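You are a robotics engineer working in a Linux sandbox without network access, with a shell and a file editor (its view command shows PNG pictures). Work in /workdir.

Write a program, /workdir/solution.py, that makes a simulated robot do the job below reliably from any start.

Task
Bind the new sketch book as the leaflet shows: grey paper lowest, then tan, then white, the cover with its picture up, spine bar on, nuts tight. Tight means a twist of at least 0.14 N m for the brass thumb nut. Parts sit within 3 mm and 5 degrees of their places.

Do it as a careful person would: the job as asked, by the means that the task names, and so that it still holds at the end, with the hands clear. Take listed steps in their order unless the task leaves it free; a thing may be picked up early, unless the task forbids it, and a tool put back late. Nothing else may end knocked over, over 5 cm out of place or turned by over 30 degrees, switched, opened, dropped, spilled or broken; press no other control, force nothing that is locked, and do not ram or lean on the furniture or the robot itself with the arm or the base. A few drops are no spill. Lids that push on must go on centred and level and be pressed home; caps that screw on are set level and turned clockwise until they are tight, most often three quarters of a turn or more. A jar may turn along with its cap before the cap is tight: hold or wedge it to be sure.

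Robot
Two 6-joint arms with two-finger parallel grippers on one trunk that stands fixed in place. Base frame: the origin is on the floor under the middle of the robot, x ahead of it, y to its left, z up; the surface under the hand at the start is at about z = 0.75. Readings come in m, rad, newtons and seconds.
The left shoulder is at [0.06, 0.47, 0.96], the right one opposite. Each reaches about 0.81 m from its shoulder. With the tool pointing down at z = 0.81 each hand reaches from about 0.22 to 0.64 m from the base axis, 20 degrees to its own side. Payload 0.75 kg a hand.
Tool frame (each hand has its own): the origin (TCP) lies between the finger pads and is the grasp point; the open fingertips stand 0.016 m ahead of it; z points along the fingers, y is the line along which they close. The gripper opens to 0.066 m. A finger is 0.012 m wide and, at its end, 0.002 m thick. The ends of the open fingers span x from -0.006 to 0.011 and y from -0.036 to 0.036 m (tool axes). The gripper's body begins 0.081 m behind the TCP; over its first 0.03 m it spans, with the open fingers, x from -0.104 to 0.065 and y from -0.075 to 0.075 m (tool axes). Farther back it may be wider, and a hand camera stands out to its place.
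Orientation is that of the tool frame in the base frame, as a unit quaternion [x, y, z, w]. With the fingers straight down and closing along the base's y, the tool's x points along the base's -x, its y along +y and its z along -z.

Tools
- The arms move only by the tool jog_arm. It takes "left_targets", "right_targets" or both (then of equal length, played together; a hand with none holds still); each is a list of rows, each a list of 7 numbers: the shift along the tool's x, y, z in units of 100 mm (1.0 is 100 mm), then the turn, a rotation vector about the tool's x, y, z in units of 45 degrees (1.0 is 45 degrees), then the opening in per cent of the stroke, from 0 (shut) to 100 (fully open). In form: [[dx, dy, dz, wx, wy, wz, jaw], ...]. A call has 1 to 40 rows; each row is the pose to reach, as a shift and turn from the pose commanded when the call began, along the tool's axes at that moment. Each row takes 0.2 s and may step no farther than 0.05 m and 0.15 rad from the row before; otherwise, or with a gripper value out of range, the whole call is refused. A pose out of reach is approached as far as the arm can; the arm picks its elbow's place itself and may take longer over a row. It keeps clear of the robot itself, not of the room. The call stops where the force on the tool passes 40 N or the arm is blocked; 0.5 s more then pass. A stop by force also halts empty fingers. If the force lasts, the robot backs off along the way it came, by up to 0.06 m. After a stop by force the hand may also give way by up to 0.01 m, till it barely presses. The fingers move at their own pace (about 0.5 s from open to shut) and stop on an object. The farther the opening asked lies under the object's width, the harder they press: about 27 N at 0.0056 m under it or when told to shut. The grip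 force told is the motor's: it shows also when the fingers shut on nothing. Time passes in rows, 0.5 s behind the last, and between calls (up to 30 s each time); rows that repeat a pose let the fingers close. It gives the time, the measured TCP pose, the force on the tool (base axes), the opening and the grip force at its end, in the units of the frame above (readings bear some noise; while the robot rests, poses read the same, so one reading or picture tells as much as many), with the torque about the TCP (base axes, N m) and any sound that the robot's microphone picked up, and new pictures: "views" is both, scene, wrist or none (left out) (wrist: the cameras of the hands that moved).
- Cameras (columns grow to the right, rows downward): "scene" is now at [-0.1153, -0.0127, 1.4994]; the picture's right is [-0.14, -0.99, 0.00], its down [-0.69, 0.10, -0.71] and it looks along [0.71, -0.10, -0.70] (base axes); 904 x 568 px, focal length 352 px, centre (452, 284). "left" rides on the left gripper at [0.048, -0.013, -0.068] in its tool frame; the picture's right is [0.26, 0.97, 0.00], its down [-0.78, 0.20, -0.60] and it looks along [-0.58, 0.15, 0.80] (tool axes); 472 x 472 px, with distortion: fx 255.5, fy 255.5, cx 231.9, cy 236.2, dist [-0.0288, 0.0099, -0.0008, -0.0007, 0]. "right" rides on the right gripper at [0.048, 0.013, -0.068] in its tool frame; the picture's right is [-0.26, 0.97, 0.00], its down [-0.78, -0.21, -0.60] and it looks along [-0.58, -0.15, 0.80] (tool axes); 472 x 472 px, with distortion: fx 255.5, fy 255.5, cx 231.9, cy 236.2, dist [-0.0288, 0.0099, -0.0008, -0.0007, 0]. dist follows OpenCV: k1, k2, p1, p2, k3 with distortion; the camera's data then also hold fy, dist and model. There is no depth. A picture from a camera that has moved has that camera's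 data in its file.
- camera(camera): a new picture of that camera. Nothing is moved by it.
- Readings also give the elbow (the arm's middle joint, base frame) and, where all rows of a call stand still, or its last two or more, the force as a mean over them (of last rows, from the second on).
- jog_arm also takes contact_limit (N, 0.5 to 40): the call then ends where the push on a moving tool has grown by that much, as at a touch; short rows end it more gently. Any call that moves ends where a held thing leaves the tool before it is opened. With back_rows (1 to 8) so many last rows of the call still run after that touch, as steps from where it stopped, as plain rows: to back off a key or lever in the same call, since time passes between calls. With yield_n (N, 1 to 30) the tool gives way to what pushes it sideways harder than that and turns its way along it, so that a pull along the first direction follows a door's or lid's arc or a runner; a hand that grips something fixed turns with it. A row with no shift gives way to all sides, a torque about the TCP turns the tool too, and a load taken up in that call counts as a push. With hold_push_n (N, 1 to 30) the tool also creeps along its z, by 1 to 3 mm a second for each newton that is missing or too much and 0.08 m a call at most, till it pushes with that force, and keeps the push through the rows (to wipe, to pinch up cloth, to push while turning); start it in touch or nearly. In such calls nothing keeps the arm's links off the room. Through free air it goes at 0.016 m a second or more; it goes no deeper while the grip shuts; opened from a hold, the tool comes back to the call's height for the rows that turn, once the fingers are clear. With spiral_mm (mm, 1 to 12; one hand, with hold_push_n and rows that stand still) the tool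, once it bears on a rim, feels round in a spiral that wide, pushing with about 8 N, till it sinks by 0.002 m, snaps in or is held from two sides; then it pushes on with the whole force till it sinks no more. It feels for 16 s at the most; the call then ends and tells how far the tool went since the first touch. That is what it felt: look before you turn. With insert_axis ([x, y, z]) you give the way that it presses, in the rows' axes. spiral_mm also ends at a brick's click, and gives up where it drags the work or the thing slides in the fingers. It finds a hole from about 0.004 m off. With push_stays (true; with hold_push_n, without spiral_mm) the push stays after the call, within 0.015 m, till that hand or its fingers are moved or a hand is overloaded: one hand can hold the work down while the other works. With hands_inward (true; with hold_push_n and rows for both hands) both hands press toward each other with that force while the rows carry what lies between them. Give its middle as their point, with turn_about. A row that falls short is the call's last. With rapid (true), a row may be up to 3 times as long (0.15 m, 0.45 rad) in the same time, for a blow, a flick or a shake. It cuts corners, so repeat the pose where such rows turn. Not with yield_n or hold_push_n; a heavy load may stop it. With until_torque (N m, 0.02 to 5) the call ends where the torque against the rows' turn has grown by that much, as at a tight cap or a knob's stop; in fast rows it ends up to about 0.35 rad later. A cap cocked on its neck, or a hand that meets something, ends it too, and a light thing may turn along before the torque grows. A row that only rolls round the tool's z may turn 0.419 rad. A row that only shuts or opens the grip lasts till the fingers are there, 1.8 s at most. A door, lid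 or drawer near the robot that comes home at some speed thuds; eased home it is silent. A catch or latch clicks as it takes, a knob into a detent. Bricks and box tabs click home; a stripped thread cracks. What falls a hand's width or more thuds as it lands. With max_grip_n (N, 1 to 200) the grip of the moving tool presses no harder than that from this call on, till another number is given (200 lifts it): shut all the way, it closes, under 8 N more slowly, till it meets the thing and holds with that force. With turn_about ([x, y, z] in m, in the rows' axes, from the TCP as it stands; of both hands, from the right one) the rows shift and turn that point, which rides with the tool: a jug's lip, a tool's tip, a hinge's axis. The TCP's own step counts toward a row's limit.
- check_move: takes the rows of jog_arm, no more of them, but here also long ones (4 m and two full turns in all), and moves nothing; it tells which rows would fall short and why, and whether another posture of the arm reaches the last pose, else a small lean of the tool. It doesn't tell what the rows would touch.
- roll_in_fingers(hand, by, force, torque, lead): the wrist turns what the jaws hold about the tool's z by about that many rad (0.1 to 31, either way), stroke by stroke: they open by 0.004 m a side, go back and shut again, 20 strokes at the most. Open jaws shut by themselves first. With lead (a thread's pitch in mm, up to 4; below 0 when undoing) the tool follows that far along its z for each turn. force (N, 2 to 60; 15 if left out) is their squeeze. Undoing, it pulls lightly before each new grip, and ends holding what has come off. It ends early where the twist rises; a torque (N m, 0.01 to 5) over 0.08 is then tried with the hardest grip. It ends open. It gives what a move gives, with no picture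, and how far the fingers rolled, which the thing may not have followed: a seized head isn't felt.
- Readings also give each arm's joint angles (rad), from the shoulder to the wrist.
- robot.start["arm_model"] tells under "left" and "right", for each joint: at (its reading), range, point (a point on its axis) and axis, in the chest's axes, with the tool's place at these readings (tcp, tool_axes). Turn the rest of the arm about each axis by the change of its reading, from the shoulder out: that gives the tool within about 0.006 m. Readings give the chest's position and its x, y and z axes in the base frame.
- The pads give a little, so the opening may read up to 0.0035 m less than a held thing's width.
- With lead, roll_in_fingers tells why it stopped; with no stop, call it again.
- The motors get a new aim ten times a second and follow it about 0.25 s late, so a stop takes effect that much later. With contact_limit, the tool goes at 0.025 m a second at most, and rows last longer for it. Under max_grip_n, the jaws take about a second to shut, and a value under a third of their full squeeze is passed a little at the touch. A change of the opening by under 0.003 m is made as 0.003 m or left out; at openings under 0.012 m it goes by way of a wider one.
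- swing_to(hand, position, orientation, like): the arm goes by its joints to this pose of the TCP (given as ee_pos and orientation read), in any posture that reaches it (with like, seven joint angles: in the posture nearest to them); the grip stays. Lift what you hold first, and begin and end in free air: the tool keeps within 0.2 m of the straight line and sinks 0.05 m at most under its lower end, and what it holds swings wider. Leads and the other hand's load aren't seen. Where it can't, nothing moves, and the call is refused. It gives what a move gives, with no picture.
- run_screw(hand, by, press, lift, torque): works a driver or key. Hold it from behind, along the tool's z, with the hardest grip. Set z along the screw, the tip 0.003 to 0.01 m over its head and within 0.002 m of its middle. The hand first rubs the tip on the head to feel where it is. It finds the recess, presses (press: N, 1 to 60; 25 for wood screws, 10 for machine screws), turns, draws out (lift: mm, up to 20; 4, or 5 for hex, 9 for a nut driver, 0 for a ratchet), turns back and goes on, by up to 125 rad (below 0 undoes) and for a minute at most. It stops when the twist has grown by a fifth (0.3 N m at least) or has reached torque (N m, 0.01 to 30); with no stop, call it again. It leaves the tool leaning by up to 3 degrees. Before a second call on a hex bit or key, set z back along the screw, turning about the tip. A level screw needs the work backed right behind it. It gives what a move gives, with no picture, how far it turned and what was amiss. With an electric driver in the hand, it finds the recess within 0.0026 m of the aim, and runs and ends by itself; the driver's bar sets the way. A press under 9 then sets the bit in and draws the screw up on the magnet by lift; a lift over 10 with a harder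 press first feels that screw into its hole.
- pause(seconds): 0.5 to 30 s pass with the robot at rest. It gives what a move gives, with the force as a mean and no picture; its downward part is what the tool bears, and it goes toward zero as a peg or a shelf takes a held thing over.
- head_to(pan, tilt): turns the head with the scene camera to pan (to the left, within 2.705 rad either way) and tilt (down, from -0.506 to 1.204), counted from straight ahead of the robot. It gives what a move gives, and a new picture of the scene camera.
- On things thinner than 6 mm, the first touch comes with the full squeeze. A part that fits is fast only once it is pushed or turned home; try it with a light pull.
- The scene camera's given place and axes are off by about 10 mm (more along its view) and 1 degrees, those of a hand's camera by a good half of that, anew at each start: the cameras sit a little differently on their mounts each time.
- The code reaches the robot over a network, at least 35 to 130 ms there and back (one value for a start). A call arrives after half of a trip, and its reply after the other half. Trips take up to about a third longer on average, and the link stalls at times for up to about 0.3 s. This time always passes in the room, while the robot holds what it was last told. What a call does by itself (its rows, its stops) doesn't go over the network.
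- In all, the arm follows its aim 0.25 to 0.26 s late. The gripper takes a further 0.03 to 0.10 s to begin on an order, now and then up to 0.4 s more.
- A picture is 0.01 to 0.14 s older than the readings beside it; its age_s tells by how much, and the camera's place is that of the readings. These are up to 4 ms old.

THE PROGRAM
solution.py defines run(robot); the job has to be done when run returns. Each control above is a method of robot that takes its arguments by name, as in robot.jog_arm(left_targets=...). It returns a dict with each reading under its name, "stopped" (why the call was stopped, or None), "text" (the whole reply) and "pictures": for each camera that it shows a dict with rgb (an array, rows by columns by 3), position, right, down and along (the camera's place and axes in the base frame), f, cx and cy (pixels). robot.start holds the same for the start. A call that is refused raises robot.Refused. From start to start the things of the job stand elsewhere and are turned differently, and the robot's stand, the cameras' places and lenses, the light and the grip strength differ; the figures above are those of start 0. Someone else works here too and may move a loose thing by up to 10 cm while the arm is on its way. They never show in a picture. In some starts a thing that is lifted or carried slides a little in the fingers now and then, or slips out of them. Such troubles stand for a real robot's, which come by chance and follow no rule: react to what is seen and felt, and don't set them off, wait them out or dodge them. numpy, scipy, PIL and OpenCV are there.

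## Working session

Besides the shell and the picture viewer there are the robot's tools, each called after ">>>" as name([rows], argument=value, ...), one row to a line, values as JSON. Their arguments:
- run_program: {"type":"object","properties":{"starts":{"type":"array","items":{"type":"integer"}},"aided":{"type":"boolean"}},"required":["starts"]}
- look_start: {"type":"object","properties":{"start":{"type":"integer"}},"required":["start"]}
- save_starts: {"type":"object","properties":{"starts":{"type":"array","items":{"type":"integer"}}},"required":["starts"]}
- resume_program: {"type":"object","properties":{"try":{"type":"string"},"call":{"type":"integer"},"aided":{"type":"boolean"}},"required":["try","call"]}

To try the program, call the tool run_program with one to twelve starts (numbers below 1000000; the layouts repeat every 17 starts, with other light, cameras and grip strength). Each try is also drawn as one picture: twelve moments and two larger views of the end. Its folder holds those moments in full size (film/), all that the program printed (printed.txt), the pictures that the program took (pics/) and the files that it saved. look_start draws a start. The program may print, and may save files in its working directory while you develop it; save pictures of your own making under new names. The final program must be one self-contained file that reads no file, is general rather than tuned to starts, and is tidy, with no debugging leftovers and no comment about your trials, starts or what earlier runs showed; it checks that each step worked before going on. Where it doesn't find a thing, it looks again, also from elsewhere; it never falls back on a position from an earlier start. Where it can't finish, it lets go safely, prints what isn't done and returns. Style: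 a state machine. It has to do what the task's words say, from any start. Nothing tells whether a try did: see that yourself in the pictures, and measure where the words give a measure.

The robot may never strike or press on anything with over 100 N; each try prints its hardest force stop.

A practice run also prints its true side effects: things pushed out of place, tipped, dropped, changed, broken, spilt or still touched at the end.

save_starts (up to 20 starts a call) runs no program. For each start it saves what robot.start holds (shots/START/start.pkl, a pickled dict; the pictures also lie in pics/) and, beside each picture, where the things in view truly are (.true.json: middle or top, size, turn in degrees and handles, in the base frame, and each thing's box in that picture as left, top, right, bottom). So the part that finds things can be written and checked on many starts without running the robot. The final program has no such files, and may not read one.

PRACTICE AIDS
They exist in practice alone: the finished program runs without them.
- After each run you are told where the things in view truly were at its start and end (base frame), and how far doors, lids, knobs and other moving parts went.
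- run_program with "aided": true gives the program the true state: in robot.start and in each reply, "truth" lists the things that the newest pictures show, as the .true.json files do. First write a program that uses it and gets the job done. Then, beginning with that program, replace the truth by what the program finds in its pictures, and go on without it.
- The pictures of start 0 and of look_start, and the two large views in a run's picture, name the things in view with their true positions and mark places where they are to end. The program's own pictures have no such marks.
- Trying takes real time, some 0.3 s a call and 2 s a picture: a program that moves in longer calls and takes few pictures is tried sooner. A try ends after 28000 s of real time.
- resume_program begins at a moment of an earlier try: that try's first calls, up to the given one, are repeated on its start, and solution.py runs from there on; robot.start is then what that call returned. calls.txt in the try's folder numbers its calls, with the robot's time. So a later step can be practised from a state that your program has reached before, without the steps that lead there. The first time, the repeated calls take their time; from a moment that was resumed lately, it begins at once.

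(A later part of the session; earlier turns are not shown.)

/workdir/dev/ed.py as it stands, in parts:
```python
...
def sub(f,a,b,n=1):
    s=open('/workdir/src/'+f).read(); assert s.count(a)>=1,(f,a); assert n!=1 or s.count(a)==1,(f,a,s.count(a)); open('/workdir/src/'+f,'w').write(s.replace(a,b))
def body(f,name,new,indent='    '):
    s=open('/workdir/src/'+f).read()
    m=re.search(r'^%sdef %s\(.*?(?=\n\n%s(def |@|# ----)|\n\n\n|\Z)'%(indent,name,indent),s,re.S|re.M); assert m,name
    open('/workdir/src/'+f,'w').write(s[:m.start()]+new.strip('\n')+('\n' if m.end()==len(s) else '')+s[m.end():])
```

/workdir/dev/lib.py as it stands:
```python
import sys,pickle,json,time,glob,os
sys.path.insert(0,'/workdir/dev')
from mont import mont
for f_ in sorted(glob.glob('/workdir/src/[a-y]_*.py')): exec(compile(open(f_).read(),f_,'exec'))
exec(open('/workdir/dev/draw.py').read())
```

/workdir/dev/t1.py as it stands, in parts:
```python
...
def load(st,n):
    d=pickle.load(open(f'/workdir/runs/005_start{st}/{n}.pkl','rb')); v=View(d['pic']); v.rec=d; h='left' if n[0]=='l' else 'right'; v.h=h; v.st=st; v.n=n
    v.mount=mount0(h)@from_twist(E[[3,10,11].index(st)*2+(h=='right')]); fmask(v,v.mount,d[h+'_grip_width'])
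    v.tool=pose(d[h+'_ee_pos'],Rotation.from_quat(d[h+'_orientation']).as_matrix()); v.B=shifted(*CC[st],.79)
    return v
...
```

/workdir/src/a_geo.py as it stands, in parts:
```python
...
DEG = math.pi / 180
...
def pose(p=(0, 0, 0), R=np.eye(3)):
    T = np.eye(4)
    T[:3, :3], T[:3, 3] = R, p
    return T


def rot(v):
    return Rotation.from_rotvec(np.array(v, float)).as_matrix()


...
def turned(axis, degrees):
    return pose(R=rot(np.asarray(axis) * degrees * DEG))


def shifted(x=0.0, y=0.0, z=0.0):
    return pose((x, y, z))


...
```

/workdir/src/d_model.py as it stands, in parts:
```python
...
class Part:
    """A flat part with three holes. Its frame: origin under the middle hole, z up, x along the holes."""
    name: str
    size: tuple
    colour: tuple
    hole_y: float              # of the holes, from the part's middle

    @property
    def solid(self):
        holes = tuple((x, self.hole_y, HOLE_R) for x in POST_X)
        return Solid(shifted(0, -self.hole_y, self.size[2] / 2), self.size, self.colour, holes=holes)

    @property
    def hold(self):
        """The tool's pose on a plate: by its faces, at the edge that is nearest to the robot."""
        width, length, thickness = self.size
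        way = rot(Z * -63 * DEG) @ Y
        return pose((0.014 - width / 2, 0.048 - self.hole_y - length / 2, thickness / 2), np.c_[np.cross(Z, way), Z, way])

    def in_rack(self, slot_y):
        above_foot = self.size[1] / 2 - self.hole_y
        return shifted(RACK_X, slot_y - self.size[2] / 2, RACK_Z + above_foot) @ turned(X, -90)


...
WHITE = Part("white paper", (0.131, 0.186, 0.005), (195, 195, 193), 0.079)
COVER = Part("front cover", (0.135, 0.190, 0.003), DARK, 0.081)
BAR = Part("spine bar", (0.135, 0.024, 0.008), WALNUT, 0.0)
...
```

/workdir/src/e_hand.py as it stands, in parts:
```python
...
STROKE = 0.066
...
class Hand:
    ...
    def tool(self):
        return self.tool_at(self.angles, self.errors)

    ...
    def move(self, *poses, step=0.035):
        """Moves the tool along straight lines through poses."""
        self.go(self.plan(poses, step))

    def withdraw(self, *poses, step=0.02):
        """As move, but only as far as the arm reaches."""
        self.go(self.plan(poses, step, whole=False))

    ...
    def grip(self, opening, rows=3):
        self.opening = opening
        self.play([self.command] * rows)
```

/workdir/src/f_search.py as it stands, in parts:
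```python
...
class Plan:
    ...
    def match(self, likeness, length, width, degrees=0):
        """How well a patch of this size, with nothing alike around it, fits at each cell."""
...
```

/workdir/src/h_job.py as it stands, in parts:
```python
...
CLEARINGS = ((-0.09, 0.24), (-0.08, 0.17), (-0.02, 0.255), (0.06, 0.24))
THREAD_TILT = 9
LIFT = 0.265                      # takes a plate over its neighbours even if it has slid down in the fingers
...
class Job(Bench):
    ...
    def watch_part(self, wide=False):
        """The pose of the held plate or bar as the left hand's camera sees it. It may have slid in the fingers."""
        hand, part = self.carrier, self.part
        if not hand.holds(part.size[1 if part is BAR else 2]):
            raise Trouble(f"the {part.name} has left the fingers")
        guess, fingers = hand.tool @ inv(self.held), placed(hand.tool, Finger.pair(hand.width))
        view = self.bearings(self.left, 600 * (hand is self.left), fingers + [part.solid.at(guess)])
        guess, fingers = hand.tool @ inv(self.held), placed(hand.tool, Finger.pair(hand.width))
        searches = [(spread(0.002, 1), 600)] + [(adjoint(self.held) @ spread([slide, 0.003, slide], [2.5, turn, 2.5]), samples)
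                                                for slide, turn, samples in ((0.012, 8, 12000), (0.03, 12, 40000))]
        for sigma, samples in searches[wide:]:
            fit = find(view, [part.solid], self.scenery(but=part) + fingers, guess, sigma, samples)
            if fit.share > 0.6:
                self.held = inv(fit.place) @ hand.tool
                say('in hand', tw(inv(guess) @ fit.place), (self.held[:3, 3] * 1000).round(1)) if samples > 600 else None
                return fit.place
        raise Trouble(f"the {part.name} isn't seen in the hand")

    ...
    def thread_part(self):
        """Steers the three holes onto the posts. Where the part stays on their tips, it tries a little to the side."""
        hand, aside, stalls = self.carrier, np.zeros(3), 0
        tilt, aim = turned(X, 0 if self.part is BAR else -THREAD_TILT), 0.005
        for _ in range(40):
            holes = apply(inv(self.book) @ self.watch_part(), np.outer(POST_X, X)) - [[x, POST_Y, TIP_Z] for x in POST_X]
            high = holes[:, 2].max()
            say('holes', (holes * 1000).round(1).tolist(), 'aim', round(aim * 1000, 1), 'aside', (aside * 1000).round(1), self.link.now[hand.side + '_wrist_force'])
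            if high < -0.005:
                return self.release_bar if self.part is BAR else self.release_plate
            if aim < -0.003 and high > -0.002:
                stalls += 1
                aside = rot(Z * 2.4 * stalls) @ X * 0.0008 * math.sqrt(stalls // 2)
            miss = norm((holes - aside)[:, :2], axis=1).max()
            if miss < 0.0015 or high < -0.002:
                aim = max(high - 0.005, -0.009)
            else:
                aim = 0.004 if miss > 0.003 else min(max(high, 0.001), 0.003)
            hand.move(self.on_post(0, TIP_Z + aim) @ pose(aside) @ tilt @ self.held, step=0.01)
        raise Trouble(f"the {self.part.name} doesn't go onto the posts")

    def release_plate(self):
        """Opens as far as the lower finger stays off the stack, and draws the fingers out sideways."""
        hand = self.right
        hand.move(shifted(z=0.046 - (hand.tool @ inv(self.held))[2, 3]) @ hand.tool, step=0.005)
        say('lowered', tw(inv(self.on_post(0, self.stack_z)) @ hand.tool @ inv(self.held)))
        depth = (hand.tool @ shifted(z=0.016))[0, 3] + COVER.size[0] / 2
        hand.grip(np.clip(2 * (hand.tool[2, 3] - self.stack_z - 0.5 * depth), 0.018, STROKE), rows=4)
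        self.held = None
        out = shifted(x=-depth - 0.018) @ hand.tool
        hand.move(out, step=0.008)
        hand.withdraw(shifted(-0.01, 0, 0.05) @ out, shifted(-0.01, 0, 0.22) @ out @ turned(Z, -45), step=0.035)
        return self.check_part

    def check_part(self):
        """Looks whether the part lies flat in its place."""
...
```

```bash
cd /workdir && cat dev/ed.py dev/lg.sh; cat src/c_vision.py
```

```text
import re
def sub(f,a,b,n=1):
    s=open('/workdir/src/'+f).read(); assert s.count(a)>=1,(f,a); assert n!=1 or s.count(a)==1,(f,a,s.count(a)); open('/workdir/src/'+f,'w').write(s.replace(a,b))
def body(f,name,new,indent='    '):
    s=open('/workdir/src/'+f).read()
    m=re.search(r'^%sdef %s\(.*?(?=\n\n%s(def |@|# ----)|\n\n\n|\Z)'%(indent,name,indent),s,re.S|re.M); assert m,name
    open('/workdir/src/'+f,'w').write(s[:m.start()]+new.strip('\n')+('\n' if m.end()==len(s) else '')+s[m.end():])
#!/bin/bash
grep -v '^    fit' /workdir/runs/$1*/log.txt | grep -v -e truth | cut -c1-${2:-170}
# ------------------------------------------------------------------ vision
# Things are found by fitting the edges of their models to a picture.

OPPONENT = np.array([[1 / 3, 1 / 3, 1 / 3], [2.0, -2.0, 0], [0.6, 0.6, -1.2]], np.float32)
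SHADING = np.array([45, 8, 8])      # how much of a step in these three may be due to light alone


@dataclass
class Solid:
    """A box, or a cylinder along its z, with round holes along its z."""
    place: np.ndarray
    size: tuple
    colour: tuple
    round: bool = False
    holes: tuple = ()

    def at(self, T):
        return Solid(T @ self.place, self.size, self.colour, self.round, self.holes)

    def hit(self, rays):
        """Depth at which rays from the origin meet the solid, and the face's normal."""
        R, half = self.place[:3, :3], np.array(self.size) / 2
        eye, d = -self.place[:3, 3] @ R, rays @ R + 1e-12
        a, b = (-half - eye) / d, (half - eye) / d
        enter, leave = np.minimum(a, b), np.maximum(a, b)
        if self.round:
            dd, de = (d[:, :2] ** 2).sum(1), d[:, :2] @ eye[:2]
            square = de ** 2 - dd * (eye[:2] @ eye[:2] - half[0] ** 2)
            root = np.sqrt(np.abs(square)) * np.sign(square)
            enter[:, :2], leave[:, :2] = ((-de - root) / dd)[:, None], ((-de + root) / dd)[:, None]
        depth = enter.max(1)
        depth[(depth > leave.min(1)) | (depth < 0)] = np.inf
        return depth, R.T[enter.argmax(1)]

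    def distance(self, points):
        """How far points lie outside the solid's box."""
        beyond = np.abs(apply(inv(self.place), points)) - np.array(self.size) / 2
        return norm(np.maximum(beyond, 0), axis=1) + np.minimum(beyond.max(1), 0)

    def lowest(self):
        """The height of a cylinder's lowest point."""
        return self.place[2, 3] - (self.size[0] * norm(self.place[2, :2]) + self.size[2] * abs(self.place[2, 2])) / 2

    def outline(self, eye, step=0.0007):
        """Points along the edges that an eye may see, their directions, and which are rims of holes."""
        half = np.array(self.size) / 2
        eye = apply(inv(self.place), eye)
        lines, rings = [], [(x, y, math.copysign(half[2], eye[2]), r, True) for x, y, r in self.holes]
        if self.round:
            rings += [(0, 0, z, half[0], False) for z in (-half[2], half[2])]
            wide = math.acos(min(1, half[0] / (norm(eye[:2]) + 1e-9)))
            for a in math.atan2(eye[1], eye[0]) + np.array([-wide, wide]):
                lines.append((half * [math.cos(a), math.sin(a), 0], 2))
        else:
            for k in range(3):
                for signs in ((1, 1), (1, -1), (-1, 1), (-1, -1)):
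                    middle = half * np.insert(signs, k, 0)
                    if ((eye - middle) * middle > 0).any():
                        lines.append((middle, k))
        points, ways, rims = [], [], []
        for middle, k in lines:
            s = np.arange(step - half[k], half[k], step)
            points.append(middle + s[:, None] * np.eye(3)[k])
            ways.append(np.tile(np.eye(3)[k] * step, (len(s), 1)))
            rims.append(np.zeros(len(s), bool))
        for x, y, z, r, rim in rings:
            a = np.arange(0, 2 * math.pi, step / r)
            points.append(np.c_[x + r * np.cos(a), y + r * np.sin(a), 0 * a + z])
            ways.append(np.c_[-np.sin(a), np.cos(a), 0 * a] * step)
            rims.append(np.full(len(a), rim))
        if not points:
            return np.zeros((0, 3)), np.zeros((0, 3)), np.zeros(0, bool)
        return apply(self.place, np.vstack(points)), np.vstack(ways) @ self.place[:3, :3].T, np.concatenate(rims)


def block(x, y, z, colour):
    """An upright box between pairs of limits."""
    limits = np.array([x, y, z], float)
    return Solid(pose(limits.mean(1)), tuple(np.abs(limits[:, 1] - limits[:, 0])), colour)


def placed(T, solids):
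    return [s.at(T) for s in solids]


def cast(solids, rays, up):
    """Depth, colour and light for rays from the origin. Side faces get less light."""
    depth, light = np.full(len(rays), np.inf), np.ones(len(rays))
    colour = np.full((len(rays), 3), np.nan)
    for solid in solids:
        d, normal = solid.hit(rays)
        near = d < depth
        depth[near], colour[near], light[near] = d[near], solid.colour, 0.8 + 0.2 * np.abs(normal[near] @ up)
    return depth, colour, light


def ground(solids, places):
    """The height of the highest solid at each place (x, y); -inf where there is none."""
    places = np.reshape(places, (-1, 2))
    rays = np.c_[places / 1000, np.full(len(places), -1.0)]
    return 1000 - cast(placed(shifted(z=-1000), solids), rays, Z)[0]


class View:
    """A picture with its lens and the camera's pose. `mask` marks what the hand's own fingers hide."""

    def __init__(self, picture):
        self.rgb = np.asarray(picture["rgb"])
        self.focal = np.array([picture["f"], picture.get("fy", picture["f"])])
        self.centre = np.array([picture["cx"], picture["cy"]], float)
        self.dist = np.array(picture.get("dist", np.zeros(5)), float)
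        self.pose = pose(picture["position"], upright(np.c_[picture["right"], picture["down"], picture["along"]]))
        self.mask = np.zeros(self.rgb.shape[:2], np.uint8)
        self._blurred = {}

    def project(self, points):
        z = np.maximum(points[..., 2], 1e-4)
        x, y = points[..., 0] / z, points[..., 1] / z
        k1, k2, p1, p2, k3 = self.dist
        r = np.minimum(x * x + y * y, 3)
        g = 1 + r * (k1 + r * (k2 + r * k3))
        return np.stack([x * g + 2 * p1 * x * y + p2 * (r + 2 * x * x),
                         y * g + p1 * (r + 2 * y * y) + 2 * p2 * x * y], -1) * self.focal + self.centre

    def rays(self, pixels):
        pixels = np.asarray(pixels, float)
        rays = np.concatenate([(pixels - self.centre) / self.focal, np.ones(pixels.shape[:-1] + (1,))], -1)
        for _ in range(3):
            rays[..., :2] += (pixels - self.project(rays)) / self.focal
        return rays

    def shows(self, pixels, margin=4):
        limit = np.array(self.mask.shape[::-1]) - 1
        u = np.clip(np.rint(pixels), 0, limit).astype(int)
        return ((pixels > margin) & (pixels < limit - margin)).all(-1) & (self.mask[u[..., 1], u[..., 0]] == 0)

    def colours(self, pixels, blur=0.7):
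        """Brightness and two colour differences at pixels."""
        if blur not in self._blurred:
            self._blurred[blur] = cv2.GaussianBlur(self.rgb.astype(np.float32) @ OPPONENT.T, (0, 0), blur)
        grid = pixels.reshape(len(pixels), -1, 2).astype(np.float32)
        values = cv2.remap(self._blurred[blur], grid, None, cv2.INTER_LINEAR, borderMode=cv2.BORDER_REPLICATE)
        return values.reshape(pixels.shape[:-1] + (3,))


class Edges:
    """The edges that a model at T (in the camera's frame) should show among other solids."""

    def __init__(self, view, T, model, others, spacing, reach=1.5):
        self.view = view
        parts = [solid.outline(inv(T)[:3, 3]) for solid in model]
        points, ways, rims = (np.concatenate(column) for column in zip(*parts))
        owner = np.concatenate([np.full(len(part[0]), k) for k, part in enumerate(parts)])
        seen = apply(T, points)
        pixels = view.project(seen)
        along = view.project(apply(T, points + ways)) - pixels
        inside = view.shows(pixels) & (seen[:, 2] > 0.01)
        dense = np.where(rims | np.array([solid.round for solid in model])[owner], 2.5, 1.0)
        keep = np.flatnonzero(np.diff(np.floor(np.cumsum(norm(along, axis=1) * inside * dense) / spacing), prepend=0))
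        seen, pixels, normals = seen[keep], pixels[keep], unit(along[keep]) @ [[0, 1], [-1, 0]]
        rays = np.vstack([seen / seen[:, 2:], view.rays(pixels + reach * normals), view.rays(pixels - reach * normals)])
        depth, colour, light = cast(placed(T, model) + list(others), rays, view.pose[2, :3])
        colour, light = colour.reshape(3, -1, 3), light.reshape(3, -1, 1)
        contrast = (colour[1] * light[1] - colour[2] * light[2]) @ OPPONENT.T
        contrast = np.nan_to_num(contrast - np.clip(contrast, -SHADING, SHADING)) * ~rims[keep, None]
        good = (depth[:len(keep)] > seen[:, 2] - 0.0005) & ((colour[1] != colour[2]).any(1) | rims[keep])
        self.points, self.normals, self.contrast = points[keep][good], normals[good], contrast[good]
        self.owner, self.rims = owner[keep][good], rims[keep][good]
        self.sure = norm(self.contrast, axis=1)
        self.weight = np.where(self.rims, 1.0, np.clip(self.sure / 40, 0.35, 1))

    def response(self, steps):
        """How far steps in colour across the edges go the way that is expected, if one is."""
        shape = (-1,) + (1,) * (steps.ndim - 2)
        signed, any_way = (steps * unit(self.contrast).reshape(shape + (3,))).sum(-1), 0.7 * norm(steps, axis=-1)
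        return np.where(self.sure.reshape(shape) > 12, np.maximum(signed, np.minimum(2 * signed, any_way)), any_way)

    def score(self, T, twists, reach):
        """How well the picture agrees with the model moved by each of many twists."""
        R = T[:3, :3] @ Rotation.from_rotvec(twists[:, 3:]).as_matrix()
        seen = np.einsum("hij,nj->nhi", R, self.points, optimize=True) + apply(T, twists[:, :3])
        pixels = self.view.project(seen.astype(np.float32))
        side = reach * self.normals[:, None]
        steps = self.view.colours(pixels + side, reach / 2) - self.view.colours(pixels - side, reach / 2)
        agreement = np.clip(self.response(steps) / (20 + 0.5 * self.sure[:, None]), -0.5, 1)
        return self.weight @ (agreement * self.view.shows(pixels, 0)) / self.weight.sum()

    def measure(self, T, reach):
        """Where the picture has each edge, within `reach` pixels across it, and how strongly."""
        pixels = self.view.project(apply(T, self.points))
        offsets = np.arange(-reach - 1, reach + 1.01, 0.5)
        across = pixels[:, None] + offsets[:, None] * self.normals[:, None]
        along = (self.normals @ [[0, 1], [-1, 0]])[:, None] * np.where(self.rims, 0.3, 1.2)[:, None, None]
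        profile = sum(self.view.colours(across + k * along) for k in (-1, 0, 1)) / 3
        slope = self.response(profile[:, 2:] - profile[:, :-2])
        a, b, c, offsets = slope[:, :-2], slope[:, 1:-1], slope[:, 2:], offsets[2:-2]
        merit = np.maximum(b, 0) * (b > a) * (b >= c) * np.exp(-0.5 * (offsets / reach) ** 2)
        best = np.arange(len(pixels)), merit.argmax(1)
        offset = offsets[best[1]] + 0.25 * (a - c)[best] / np.minimum((a - 2 * b + c)[best], -1e-6)
        return pixels + offset[:, None] * self.normals, b[best] * (merit[best] > 0)

    def misfit(self, T, found):
        return ((self.view.project(apply(T, self.points)) - found) * self.normals).sum(1)

    def slopes(self, T):
        """Change of each edge's place across itself for a twist in the model's frame."""
        seen = apply(T, self.points)
        base = self.view.project(seen)
        g = np.stack([((self.view.project(seen + 1e-6 * axis) - base) * self.normals).sum(1) / 1e-6
                      for axis in T[:3, :3].T], 1)
        return np.c_[g, np.cross(self.points, g)]


@dataclass
class Fit:
    place: np.ndarray          # of the model, in the camera's frame
    share: float = 0.0         # of the expected edges that were found
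    count: int = 0
    cost: float = 0.0          # squared distance from the guess, in standard deviations
    information: np.ndarray = field(default_factory=lambda: np.zeros((6, 6)))

    @property
    def merit(self):
        return self.share * min(1.0, self.count / 25) - 0.003 * self.cost


def refine(view, model, others, guess, sigma, z, reaches, spacing):
    """Draws the model's edges onto those of the picture. Its pose is guess @ twist(sigma @ z)."""
    fit = Fit(guess)
    for step, reach in enumerate(reaches):
        T = guess @ from_twist(sigma @ z)
        if step % 2 == 0:
            edges = Edges(view, T, model, others, spacing)
            if len(edges.points) < 8:
                return fit, z
        found, strength = edges.measure(T, reach)
        trust = np.clip((strength - 2) / 8, 0, 1)
        for _ in range(3):
            back = np.eye(6)
            back[:3, :3] = rot(sigma[3:] @ z).T
            misfit, slopes = edges.misfit(T, found), edges.slopes(T)
            weight = trust / (1 + (misfit / (0.4 * reach)) ** 2) ** 2
            J = slopes @ back @ sigma
            z = z - np.linalg.solve(J.T @ (J * weight[:, None]) + np.eye(len(z)), J.T @ (weight * misfit) + z)
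            T = guess @ from_twist(sigma @ z)
        good = trust * (np.abs(edges.misfit(T, found)) < 0.9)
        fit = Fit(T, np.average(good, weights=edges.weight), int(good.sum()), z @ z, slopes.T @ (slopes * weight[:, None]))
    return fit, z


def distinct(z, count, apart):
    """The first few of ranked hypotheses that differ from each other."""
    chosen = []
    while len(z) and len(chosen) < count:
        chosen.append(z[0])
        z = z[norm((z - z[0]) @ apart.T, axis=1) > 1]
    return np.array(chosen)


def locate(view, model, others, guess, sigma, samples=1500, spacing=5):
    """Finds a model near a guess of its pose in the camera's frame; sigma spans the doubt about it."""
    rng = np.random.default_rng(0)
    best = np.zeros((1, sigma.shape[1]))
    starts = list(best)
    if samples:
        z = 1.2 * rng.normal(size=(samples, sigma.shape[1]))
        for reach, scatter in ((6, 0.3), (4, 0.15), (3, 0.08), (2, 0.0)):
            T = guess @ from_twist(sigma @ best[0] * (reach < 4))
            edges = Edges(view, T, model, others, 3 * spacing, min(reach, 3))
            if len(edges.points) < 5:
                break
            score = edges.score(guess, z @ sigma.T, reach) - 0.003 * (z * z).sum(1)
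            pixels = np.linalg.qr(edges.slopes(T) @ sigma / math.sqrt(len(edges.points)), mode="r")
            best = distinct(z[np.argsort(-score)], max(10, samples // 200) if scatter else 4, pixels / max(reach, 3))
            z = np.vstack([best, best[rng.integers(len(best), size=samples // 2)]
                           + scatter * rng.normal(size=(samples // 2, sigma.shape[1]))])
        starts += list(best[:4])
    trials = [refine(view, model, others, guess, sigma, z, (5, 4, 3, 2), 2 * spacing) for z in starts]
    z = max(trials, key=lambda trial: trial[0].merit)[1]
    return refine(view, model, others, guess, sigma, z, (3, 2, 2, 2), spacing)[0]


def find(view, model, scenery, guess, sigma, samples=600, spacing=5):
    """As locate, with all poses in the frame that the camera's pose is given in."""
    back = inv(view.pose)
    fit = locate(view, model, placed(back, scenery), back @ guess, sigma, samples, spacing)
    fit.place = view.pose @ fit.place
    return fit
```

```bash
cd /workdir && for r in 034_start9 034_start2; do echo "#### $r"; grep -v "truth" runs/$r/log.txt | tail -22 | cut -c1-170; done; for r in 034_start6 034_start13; do echo "#### $r"; grep "==\|TROUBLE\|STOPPED\|SOUND\|seated\|on posts\|twists" runs/$r/log.txt | grep -v "== turn_nut\|== carry\|== bring\|== release"| cut -c1-150 | awk '{printf "%s | ", $0} END{print ""}' | fold -w 4000; done
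```

```text
#### 034_start9
[67 96s] holes [[1.2, 0.0, -9.4], [1.2, -0.3, -9.6], [1.2, -0.7, -9.9]] aim -9.0 aside [0. 0. 0.] [-2.0, -3.4, 4.0]
[67 96s] == release_plate
[68 98s] lowered [1.6 0.3 18.8 | -8.7 -0.1 -0.5]
[71 105s] == check_part
    fit 62 v28 l 11 solids share 0.69 n 199 cost 2.1 moved [0.8 0.3 -0.6 | 0.0 0.0 0.0]
    fit 63 v28 l 3 solids share 0.78 n 102 cost 0.6 moved [0.2 0.3 0.0 | 0.0 0.0 -0.1]
[73 106s] posts [-0.3 -0.2 -0.0 | 0.0 0.0 -0.2] 0.78
    fit 64 v28 l 1 solids share 0.83 n 137 cost 2.3 moved [-0.9 -1.9 0.3 | 0.3 -0.1 -0.8]
[73 106s] seated [-0.9 -1.9 0.3 | 0.3 -0.1 -0.8] 0.83
    fit 65 v28 l 1 solids share 0.68 n 121 cost 3.6 moved [-0.8 -0.6 0.0 | 0.0 -0.0 -0.9]
[73 106s] == take_plate
    fit 66 v29 r 13 solids share 0.78 n 50 cost 0.2 moved [-0.2 0.1 0.2 | 0.1 -0.0 -0.1]
    fit 67 v29 r 1 solids share 0.74 n 72 cost 0.2 moved [0.2 0.5 -0.1 | 0.0 0.1 0.2]
[77 110s] in rack [0.2 0.5 -0.1 | 0.0 0.1 0.2] 0.74
[80 114s] width 0.0041 23.1
[82 118s] == carry_plate
    fit 68 v30 l 11 solids share 0.73 n 246 cost 1.6 moved [0.4 -0.6 -0.0 | 0.1 -0.0 0.0]
    fit 69 v30 l 4 solids share 0.68 n 189 cost 0.0 moved [0.1 0.0 -0.0 | 0.0 0.0 0.0]
[83 118s] book [-0.2 -0.2 0.0 | 0.0 0.0 -0.2] 0.68
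[84 123s] == bring_plate
    fit 70 v31 l 11 solids share 0.74 n 344 cost 1.6 moved [0.5 0.0 -0.7 | -0.1 -0.0 0.0]
    fit 71 v31 l 1 solids share 0.57 n 79 cost 0.6 moved [0.5 -4.8 -0.6 | -0.4 -1.5 -0.7]
#### 034_start2
[40 58s] holes [[-0.2, -0.1, -10.2], [-0.2, -0.3, -10.3], [-0.2, -0.4, -10.4]] aim -9.0 aside [0. 0. 0.] [-2.7, -3.6, 3.5]
[40 58s] == release_plate
[41 60s] lowered [0.5 0.3 23.8 | -8.9 -0.3 -0.2]
[44 66s] == check_part
    fit 40 v18 l 11 solids share 0.90 n 235 cost 10.3 moved [1.6 -0.8 -0.5 | -0.0 -0.0 0.2]
    fit 41 v18 l 3 solids share 0.82 n 111 cost 0.1 moved [-0.3 0.1 0.0 | 0.0 -0.0 -0.1]
[45 66s] posts [-0.1 -0.1 0.0 | 0.0 0.0 -0.2] 0.82
    fit 42 v18 l 1 solids share 0.99 n 144 cost 0.9 moved [-0.8 -0.7 0.4 | -0.0 0.3 -0.0]
[45 66s] seated [-0.8 -0.7 0.4 | -0.0 0.3 -0.0] 0.99
    fit 43 v18 l 1 solids share 0.99 n 146 cost 3.0 moved [-1.0 -0.7 0.0 | -0.0 0.0 0.0]
[45 66s] == take_plate
    fit 44 v19 r 14 solids share 0.60 n 96 cost 1.1 moved [1.5 -0.6 -0.2 | -0.0 -0.2 0.2]
    fit 45 v19 r 1 solids share 0.95 n 101 cost 0.2 moved [0.1 -0.1 0.1 | -0.1 0.3 0.2]
[48 71s] in rack [0.1 -0.1 0.1 | -0.1 0.3 0.2] 0.95
[51 75s] width 0.0041 32.7
[53 79s] == carry_plate
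    fit 46 v20 l 11 solids share 0.92 n 373 cost 7.7 moved [1.4 -0.5 -0.4 | 0.1 -0.0 0.2]
    fit 47 v20 l 4 solids share 0.86 n 210 cost 0.0 moved [-0.1 -0.1 0.0 | -0.0 -0.0 -0.0]
[54 79s] book [-0.2 -0.2 0.0 | 0.0 0.0 -0.2] 0.86
[55 84s] == bring_plate
    fit 48 v21 l 11 solids share 0.80 n 345 cost 5.3 moved [1.2 -0.3 -0.5 | 0.0 0.0 0.1]
    fit 49 v21 l 1 solids share 0.51 n 95 cost 10.7 moved [25.8 28.9 -5.0 | -1.7 -0.7 -5.0]
#### 034_start6
[0 0s] == find_board | [6 8s] == survey | [16 23s] == study_rack | [21 31s] == take_plate | [33 56s] == thread_part | [44 68s] == check_part | [45 68s] seated [-0.8 -0.9 0.7 | 0.0 0.1 -0.2] 0.99 | [45 68s] == take_plate | [58 93s] == thread_part | [73 107s] == check_part | [75 108s] seated [-0.9 -1.7 0.4 | 0.3 0.0 -0.9] 0.84 | [75 108s] == take_plate | [91 131s] == thread_part | [106 145s] == check_part | [107 145s] seated [-0.8 -0.0 0.7 | 0.1 0.3 -1.3] 0.99 | [107 145s] == take_plate | [120 168s] == thread_part | [135 182s] == check_part | [137 183s] seated [-0.0 -0.0 -0.1 | 0.1 0.2 -0.4] 0.95 | [137 183s] == find_bar | [140 190s] == take_bar | [151 203s] == thread_part | [163 214s] == check_part | [165 218s] seated [0.6 -0.6 0.9 | -0.5 -0.3 0.4] 0.86 | [165 218s] == find_nuts | [169 224s] == study_nut | [176 239s] == take_nut | [189 258s] == seat_nut | [257 363s] == tighten_nut | [264 371s]    twists [0.0, 0.27] | [266 374s] == check_posts | [270 380s] on posts {0.047: 0.059} {0.047: np.int64(1)} {0.047: 1} | [270 380s] == find_nuts | [273 387s] == study_nut | [280 401s] == take_nut | [294 420s] == seat_nut | [359 525s] == tighten_nut | [365 532s]    twists [0.0, 0.27] | [367 535s] == check_posts | [371 542s] on posts {0.0: 0.059, 0.047: 0.059} {0.047: np.int64(1), 0.0: np.int64(1)} {0.047: 1, 0.0: 1} | [371 542s] == find_nuts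 | [374 548s] == study_nut | [381 563s] == take_nut | [393 580s] == seat_nut | [467 690s] == tighten_nut | [491 712s]    twists [0.0, 0.06, 0.03, 0.04, 0.06, 0.06, 0.06, 0.04, 0.01, 0.03, 0.06, 0.01, 0.05, 0.06, 0.05, 0.04, 0.07, 0.09, 0.07, 0.08] | [493 714s] == check_posts | [497 718s] on posts {-0.047: np.float64(0.05919598705786329), 0.0: 0.059, 0.047: 0.059} {0.047: np.int64(1), 0.0: np.int64(1), -0.047: 0} {0.047: 1, 0 | [506 735s]    STOPPED jog_arm stopped in row 18 (left hand): the held thing left the tool; the commanded pose is now the measured one | [508 737s] == tighten_nut | [520 748s]    twists [0.0, 0.03, 0.1, 0.23, 0.19, 0.24, 0.23, 0.28] | [522 751s] == check_posts | [526 757s] on posts {-0.047: 0.059, 0.0: 0.059, 0.047: 0.059} {0.047: np.int64(1), 0.0: np.int64(1), -0.047: np.int64(1)} {0.047: 1, 0.0: 1, -0.047: 2 | [529 763s] == tighten_nut | [539 773s]    twists [0.0, 0.18, 0.24, 0.18, 0.22, 0.26] | [541 774s] == check_posts | [545 780s] on posts {-0.047: 0.059, 0.0: 0.059, 0.047: 0.059} {0.047: np.int64(2), 0.0: np.int64(1), -0.047: np.int64(1)} {0.047: 2, 0.0: 1, -0.047: 2 | [548 786s] == tighten_nut | [555 793s]    twists [0.0, 0.25, 0.26] | [557 795s] == check_posts | [561 802s] on posts {-0.047: 0.059, 0.0: 0.059, 0.047: 0.059} {0.047: np.int64(2), 0.0: np.int64(2), -0.047: np.int64(1)} {0.047: 2, 0.0: 2, -0.047: 2 | [564 808s] == tighten_nut | [575 817s]    twists [0.0, 0.2, 0.17, 0.1, 0.08, 0.2, 0.27] | [577 820s] == check_posts | [581 826s] on posts {-0.047: 0.059, 0.0: 0.059, 0.047: 0.059} {0.047: np.int64(2), 0.0: np.int64(2), -0.047: np.int64(2)} {0.047: 2, 0.0: 2, -0.047: 3 | [581 826s] == finish | 
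#### 034_start13
[0 0s] == find_board | [6 7s] == survey | [16 22s] == study_rack | [20 30s] == take_plate | [34 55s] == thread_part | [53 73s] == check_part | [54 73s] seated [-0.6 -0.5 0.5 | 0.0 0.2 -0.2] 0.96 | [54 73s] == take_plate | [67 94s] == thread_part | [88 113s] == check_part | [89 113s] seated [-1.0 -1.9 0.2 | 0.4 -0.1 -0.9] 0.83 | [89 113s] == take_plate | [102 134s] == thread_part | [117 149s] == check_part | [118 149s] seated [-0.9 -0.1 0.5 | 0.1 0.1 -1.2] 0.95 | [118 149s] == take_plate | [133 171s] == thread_part | [144 184s] == check_part | [145 184s] seated [-0.9 -0.5 0.2 | 0.1 -0.0 -1.1] 0.97 | [145 184s] == find_bar | [148 192s] == take_bar | [160 205s] == thread_part | [174 218s] == check_part | [176 223s] seated [-0.2 -0.5 0.6 | 0.2 0.1 0.6] 0.85 | [176 223s] == find_nuts | [180 230s] == study_nut | [187 244s] == take_nut | [202 264s] == seat_nut | [272 372s] == tighten_nut | [287 387s]    twists [0.0, 0.09, 0.11, 0.17, 0.22, 0.23, 0.2, 0.22, 0.25, 0.24, 0.25] | [289 389s] == check_posts | [293 395s] on posts {0.047: 0.059} {0.047: np.int64(1)} {0.047: 1} | [293 395s] == find_nuts | [298 405s] == study_nut | [305 419s] == take_nut | [321 441s] == seat_nut | [393 552s] == tighten_nut | [403 564s]    twists [0.0, 0.18, 0.21, 0.23, 0.23, 0.26] | [405 566s] == check_posts | [409 572s] on posts {0.0: 0.059, 0.047: 0.059} {0.047: np.int64(1), 0.0: np.int64(1)} {0.047: 1, 0.0: 1} | [409 572s] == find_nuts | [414 582s] == study_nut | [421 595s] == take_nut | [433 621s] == seat_nut | [500 732s] == tighten_nut | [512 744s]    twists [0.0, 0.09, 0.09, 0.18, 0.16, 0.19, 0.24, 0.3] | [514 747s] == check_posts | [518 753s] on posts {-0.047: 0.059, 0.0: 0.059, 0.047: 0.059} {0.047: np.int64(1), 0.0: np.int64(1), -0.047: np.int64(1)} {0.047: 1, 0.0: 1, -0.047: 1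 | [521 760s] == tighten_nut | [528 766s]    twists [0.0, 0.21, 0.25] | [530 768s] == check_posts | [534 776s] on posts {-0.047: 0.059, 0.0: 0.059, 0.047: 0.059} {0.047: np.int64(2), 0.0: np.int64(1), -0.047: np.int64(1)} {0.047: 2, 0.0: 1, -0.047: 1 | [537 782s] == tighten_nut | [547 792s]    twists [0.0, 0.02, 0.17, 0.21, 0.25] | [549 794s] == check_posts | [553 801s] on posts {-0.047: 0.059, 0.0: 0.059, 0.047: 0.059} {0.047: np.int64(2), 0.0: np.int64(2), -0.047: np.int64(1)} {0.047: 2, 0.0: 2, -0.047: 1 | [556 808s] == tighten_nut | [570 820s]    twists [0.0, 0.13, 0.17, 0.15, 0.11, 0.12, 0.23, 0.23, 0.28] | [572 822s] == check_posts | [576 829s] on posts {-0.047: 0.059, 0.0: 0.059, 0.047: 0.059} {0.047: np.int64(2), 0.0: np.int64(2), -0.047: np.int64(2)} {0.047: 2, 0.0: 2, -0.047: 2 | [576 829s] == finish | 
```

```bash
cd /workdir && python - <<'E'
exec(open('dev/ed.py').read())
sub('d_model.py',"""    hole_y: float              # of the holes, from the part's middle
""","""    hole_y: float              # of the holes, from the part's middle
    grip_y: float = 0          # of the fingers on a plate, from its holes
""")
sub('d_model.py',"""        width, length, thickness = self.size
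        way = rot(Z * -63 * DEG) @ Y
        return pose((0.014 - width / 2, 0.048 - self.hole_y - length / 2, thickness / 2), np.c_[np.cross(Z, way), Z, way])""","""        way = rot(Z * -63 * DEG) @ Y
        return pose((0.016 - self.size[0] / 2, self.grip_y, self.size[2] / 2), np.c_[np.cross(Z, way), Z, way])""")
sub('d_model.py',"0.079)","0.079, -0.125)",3); sub('d_model.py',"DARK, 0.081)","DARK, 0.081, -0.140)")
sub('h_job.py',"THREAD_TILT = 9","THREAD_TILT = 10                  # of a plate on the posts, which keeps the gripper's body off the board")
sub('h_job.py',"aim = max(high - 0.005, -0.009)","aim = max(high - 0.005, -0.008)")
sub('h_job.py',"(0.03, 12, 40000)","(0.03, 12, 30000)")
body('h_job.py','release_plate','''    def release_plate(self):
        """Opens as far as the lower finger stays off the stack, and draws the fingers out sideways.

        The cover lies so high that it would tip off a post that way, so the fingers leave it over its free end.
        """
        hand = self.right
        over = (hand.tool @ shifted(z=0.016))[:2, 3] + np.array(COVER.size[:2]) / 2
        hand.grip(np.clip(2 * (hand.tool[2, 3] - self.stack_z - 0.5 * over[0]), 0.018, STROKE), rows=4)
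        self.held = None
        out = (shifted(y=-over[1] - 0.025) if self.part is COVER else shifted(x=-over[0] - 0.018)) @ hand.tool
        hand.move(out, step=0.008)
        hand.withdraw(shifted(-0.01, 0, 0.05) @ out, shifted(-0.01, 0, 0.22) @ out @ turned(Z, -45), step=0.035)
        return self.check_part
''')
E
cat > dev/board.py <<'E'
# board.py RUN: when did the board and the book move?
import sys,glob,re,pickle,numpy as np
for d in sorted(glob.glob('/workdir/runs/%s*'%sys.argv[1])):
    T=pickle.load(open(d+'/truths.pkl','rb')); log=open(d+'/log.txt').read().split('\n')
    ctx={};st='';n=0
    for l in log:
        m=re.match(r'\[(\d+) .*== (\w+)',l)
        if m: st=m.group(2)+'@'+m.group(1)
        m=re.match(r'    fit \d+ v(\d+)',l)
        if m: ctx.setdefault(int(m.group(1)),st)
    last={};print(d)
    for n in sorted(T):
        for x in T[n]:
            k=x['name'][:4]
            if k in('bind','back','leaf'):
                p=np.r_[np.array(x['centre'][:2])*1000,x['yaw']]
                if k in last and np.abs(p-last[k]).max()>1.5: print('  v%d'%n,ctx.get(n),k,(p-last[k]).round(1)); last[k]=p
                last.setdefault(k,p)
E
python dev/board.py 034_start6; python dev/board.py 034_start13; cat dev/show.py
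```

```text
/workdir/runs/034_start6
  v26 thread_part@58 back [1. 2. 0.]
  v73 turn_nut@229 back [ 1. -3.  0.]
  v75 turn_nut@248 back [0. 2. 0.]
  v91 turn_nut@334 back [-2.  2.  0.]
  v91 turn_nut@334 bind [0. 2. 0.]
  v91 turn_nut@334 leaf [0. 2. 0.]
  v112 turn_nut@442 bind [-1.  2.  0.]
  v112 turn_nut@442 leaf [-1.  2.  0.]
  v113 turn_nut@451 back [-1.  2.  0.]
  v118 tighten_nut@508 back [-2.  1.  0.]
  v118 tighten_nut@508 leaf [-2.  1.  0.]
  v125 check_posts@577 bind [-1.  2.  0.]
/workdir/runs/034_start13
  v64 check_part@174 back [ 0. -2.  0.]
  v78 turn_nut@236 back [0. 2. 0.]
  v83 check_posts@289 back [-1.  2.  0.]
  v88 take_nut@305 back [-4.  1.  1.]
  v88 take_nut@305 bind [-4.  3.  0.]
  v88 take_nut@305 leaf [-4.  4.  0.]
  v95 turn_nut@330 back [ 1. -2.  0.]
  v96 turn_nut@341 back [-2.  2. -1.]
  v96 turn_nut@341 bind [-2.  1.  1.]
  v96 turn_nut@341 leaf [-2.  1.  1.]
  v123 check_posts@514 back [-2.  1.  0.]
# show.py run cols scale fit-numbers (a-b ranges) ; vN shows the raw view
exec(open('/workdir/dev/lib.py').read())
def unplain(t): return Finger(t[0]) if len(t)==1 else Solid(*t)
def getview(d,n):
    p=pickle.load(open('%s/v%03d.pkl'%(d,n),'rb')); v=View.__new__(View); v.__dict__.update(p); v._blurred={}; v.pose=p.get('pose',p.get('told')); v.mask=np.zeros(v.rgb.shape[:2],np.uint8); return v
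def getfit(d,fits,k):
    f=fits[k]; v=getview(d,f['n']); v.mask=np.unpackbits(f['mask'])[:v.mask.size].reshape(v.mask.shape)
    v.pose=f.get('pose',v.pose)
    return v,[unplain(t) for t in f['model']],[unplain(t) for t in f['others']],f
def rundir(s): return sorted(glob.glob('/workdir/runs/%s*'%s))[0] if not os.path.isdir('/workdir/runs/'+s) else '/workdir/runs/'+s
if __name__=='__main__':
    d=rundir(sys.argv[1]); fits=pickle.load(open(d+'/fits.pkl','rb')); ims=[]; s=float(sys.argv[3]); crop=None
    for a in sys.argv[4:]:
        if a[0]=='c': crop=[int(int(x)*s) for x in a[1:].split(',')]; continue
        raw=a[0]=='v'; a=a.lstrip('v'); lo,hi=(a.split('-')*2)[:2]
        for k in range(int(lo),int(hi)+1):
            if raw: im=drawv(getview(d,k),[],s); lab='v%d'%k
            else: v,m,o,f=getfit(d,fits,k); im=drawv(v,overlay(v,f['place'],m,o),s); lab='%d v%d %.2f'%(k,f['n'],f['share'])
            if crop: im=im[crop[1]:crop[3],crop[0]:crop[2]].copy()
            cv2.putText(im,lab,(3,14),0,0.5,(255,0,255),1); ims.append(im)
    mont(ims,'/workdir/v/a.png',int(sys.argv[2]))
```

```bash
cd /workdir && python dev/show.py 034_start2 2 1.5 49 && cp v/a.png v/b.png && python dev/show.py 034_start9 2 1.5 71 && python -c "
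import cv2,numpy as np
a=cv2.imread('/workdir/v/a.png');b=cv2.imread('/workdir/v/b.png');w=708
cv2.imwrite('/workdir/v/a.png',np.hstack([b[:,:w],a[:,:w]]))"; dev/lg.sh 034_start13 190 | awk -F'[][ ]' '$2>=289 && $2<=345'
```

```text
[289 389s] == check_posts
[293 395s] book [0.2 2.3 0.0 | 0.0 0.0 0.0] 0.86
[293 395s]   post [-0.0 -0.0 0.3 | 0.0 0.0 -0.0] 0.03 -0.012
[293 395s]   post [0.4 -0.0 2.3 | 0.0 0.0 -0.0] 0.18 -0.014
[293 395s]   post [-0.0 0.2 -2.6 | 0.0 0.0 -0.0] 0.79 0.177
[293 395s] on posts {0.047: 0.059} {0.047: np.int64(1)} {0.047: 1}
[293 395s] == find_nuts
[298 405s] spots [[0.081, 0.135, 0.007], [0.115, 0.053, 0.007]]
[298 405s] == study_nut
[305 419s] rest {0: np.float64(0.93), 40: np.float64(0.72), 85: np.float64(0.54), 180: np.float64(0.59)} [ 80.  136.1   5.8] [0. 0. 1.] tri [ 79.9 135.9   8.9]
[305 419s] == take_nut
[309 428s]    not placed
[309 428s] nut [-4.4 3.0 -0.3 | -0.0 -0.0 0.0] 0.72 hand [-7.7 0.6 -30.8 | 0.1 -0.0 0.2]
[311 430s] nut [5.3 -3.0 2.3 | -0.0 -0.0 -0.0] 0.58 hand [2.5 -0.2 -10.2 | 0.3 -1.1 0.3]
[317 436s] width 0.0196
[318 436s]    not placed
[318 436s] in hand [-2.9 0.0 -0.8 | 0.2 -0.6 -0.3] [ 6.1  0.1 14.7] 0.77 pitch 1
[318 436s] == carry_nut
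[321 441s] == seat_nut
[322 441s]    slid [-0.2 0.2 0.2 | 0.0 0.0 -0.0] 0.63
[322 441s] posts [-1.4 0.7 0.0 | 0.0 0.0 -0.2] 0.8
[324 443s]    slid [-0.2 -0.3 0.9 | -0.0 0.0 -0.0] 0.67
[324 443s] nut-post [ 1.  -0.7  8.4] aim 8.0 [2.7, -0.8, 3.2]
[326 444s]    slid [-0.8 0.7 0.4 | 0.0 0.0 0.0] 0.61
[326 444s] nut-post [ 0.2 -0.   1.6] aim -2.0 [2.6, -0.7, 6.7]
[328 446s]    slid [0.4 0.1 0.3 | -0.0 -0.0 0.0] 0.73
[328 446s] nut-post [ 0.7 -0.1  1.1] aim -2.0 [3.8, -1.9, 12.2]
[330 449s] == turn_nut
[332 451s] book [-1.4 -1.4 0.0 | 0.0 0.0 -0.2] 0.37
[332 451s]   post [0.9 -1.1 1.1 | 0.0 0.0 0.0] 0.71 0.242
[332 451s] nut on post [-0.7 79.  64.3] 0
[336 456s]    low tip [-1.2  0.1 60.5] lean 0.1 j6 -2.69 w 29.9 0.0 F [10.3, -6.8, -1.4] Tz 0.03
[338 458s]    shut tip [-1.7  1.8 59.9] lean 0.1 j6 -2.69 w 20.0 15.9 F [9.5, -7.0, 0.6] Tz -0.01
[339 462s]    turned 5.38 firm 0 height 63.5 tip [-3.7  2.5 59.1] lean 0.6 j6 2.69 w 19.1 13.2 F [-2.0, 2.8, 0.1] Tz 0.06
[341 464s] == turn_nut
[343 468s] book [-1.4 -0.1 -0.0 | 0.0 0.0 -0.2] 0.31
[343 468s]   post [0.8 -1.2 1.7 | -0.0 0.0 -0.0] 0.71 0.24
[343 468s] nut on post [-0.9 80.5 63.5] 0
[344 470s]    low tip [ 0.6  2.1 58.1] lean 0.3 j6 -2.68 w 30.1 0.2 F [2.1, -2.4, 2.6] Tz -0.01
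```

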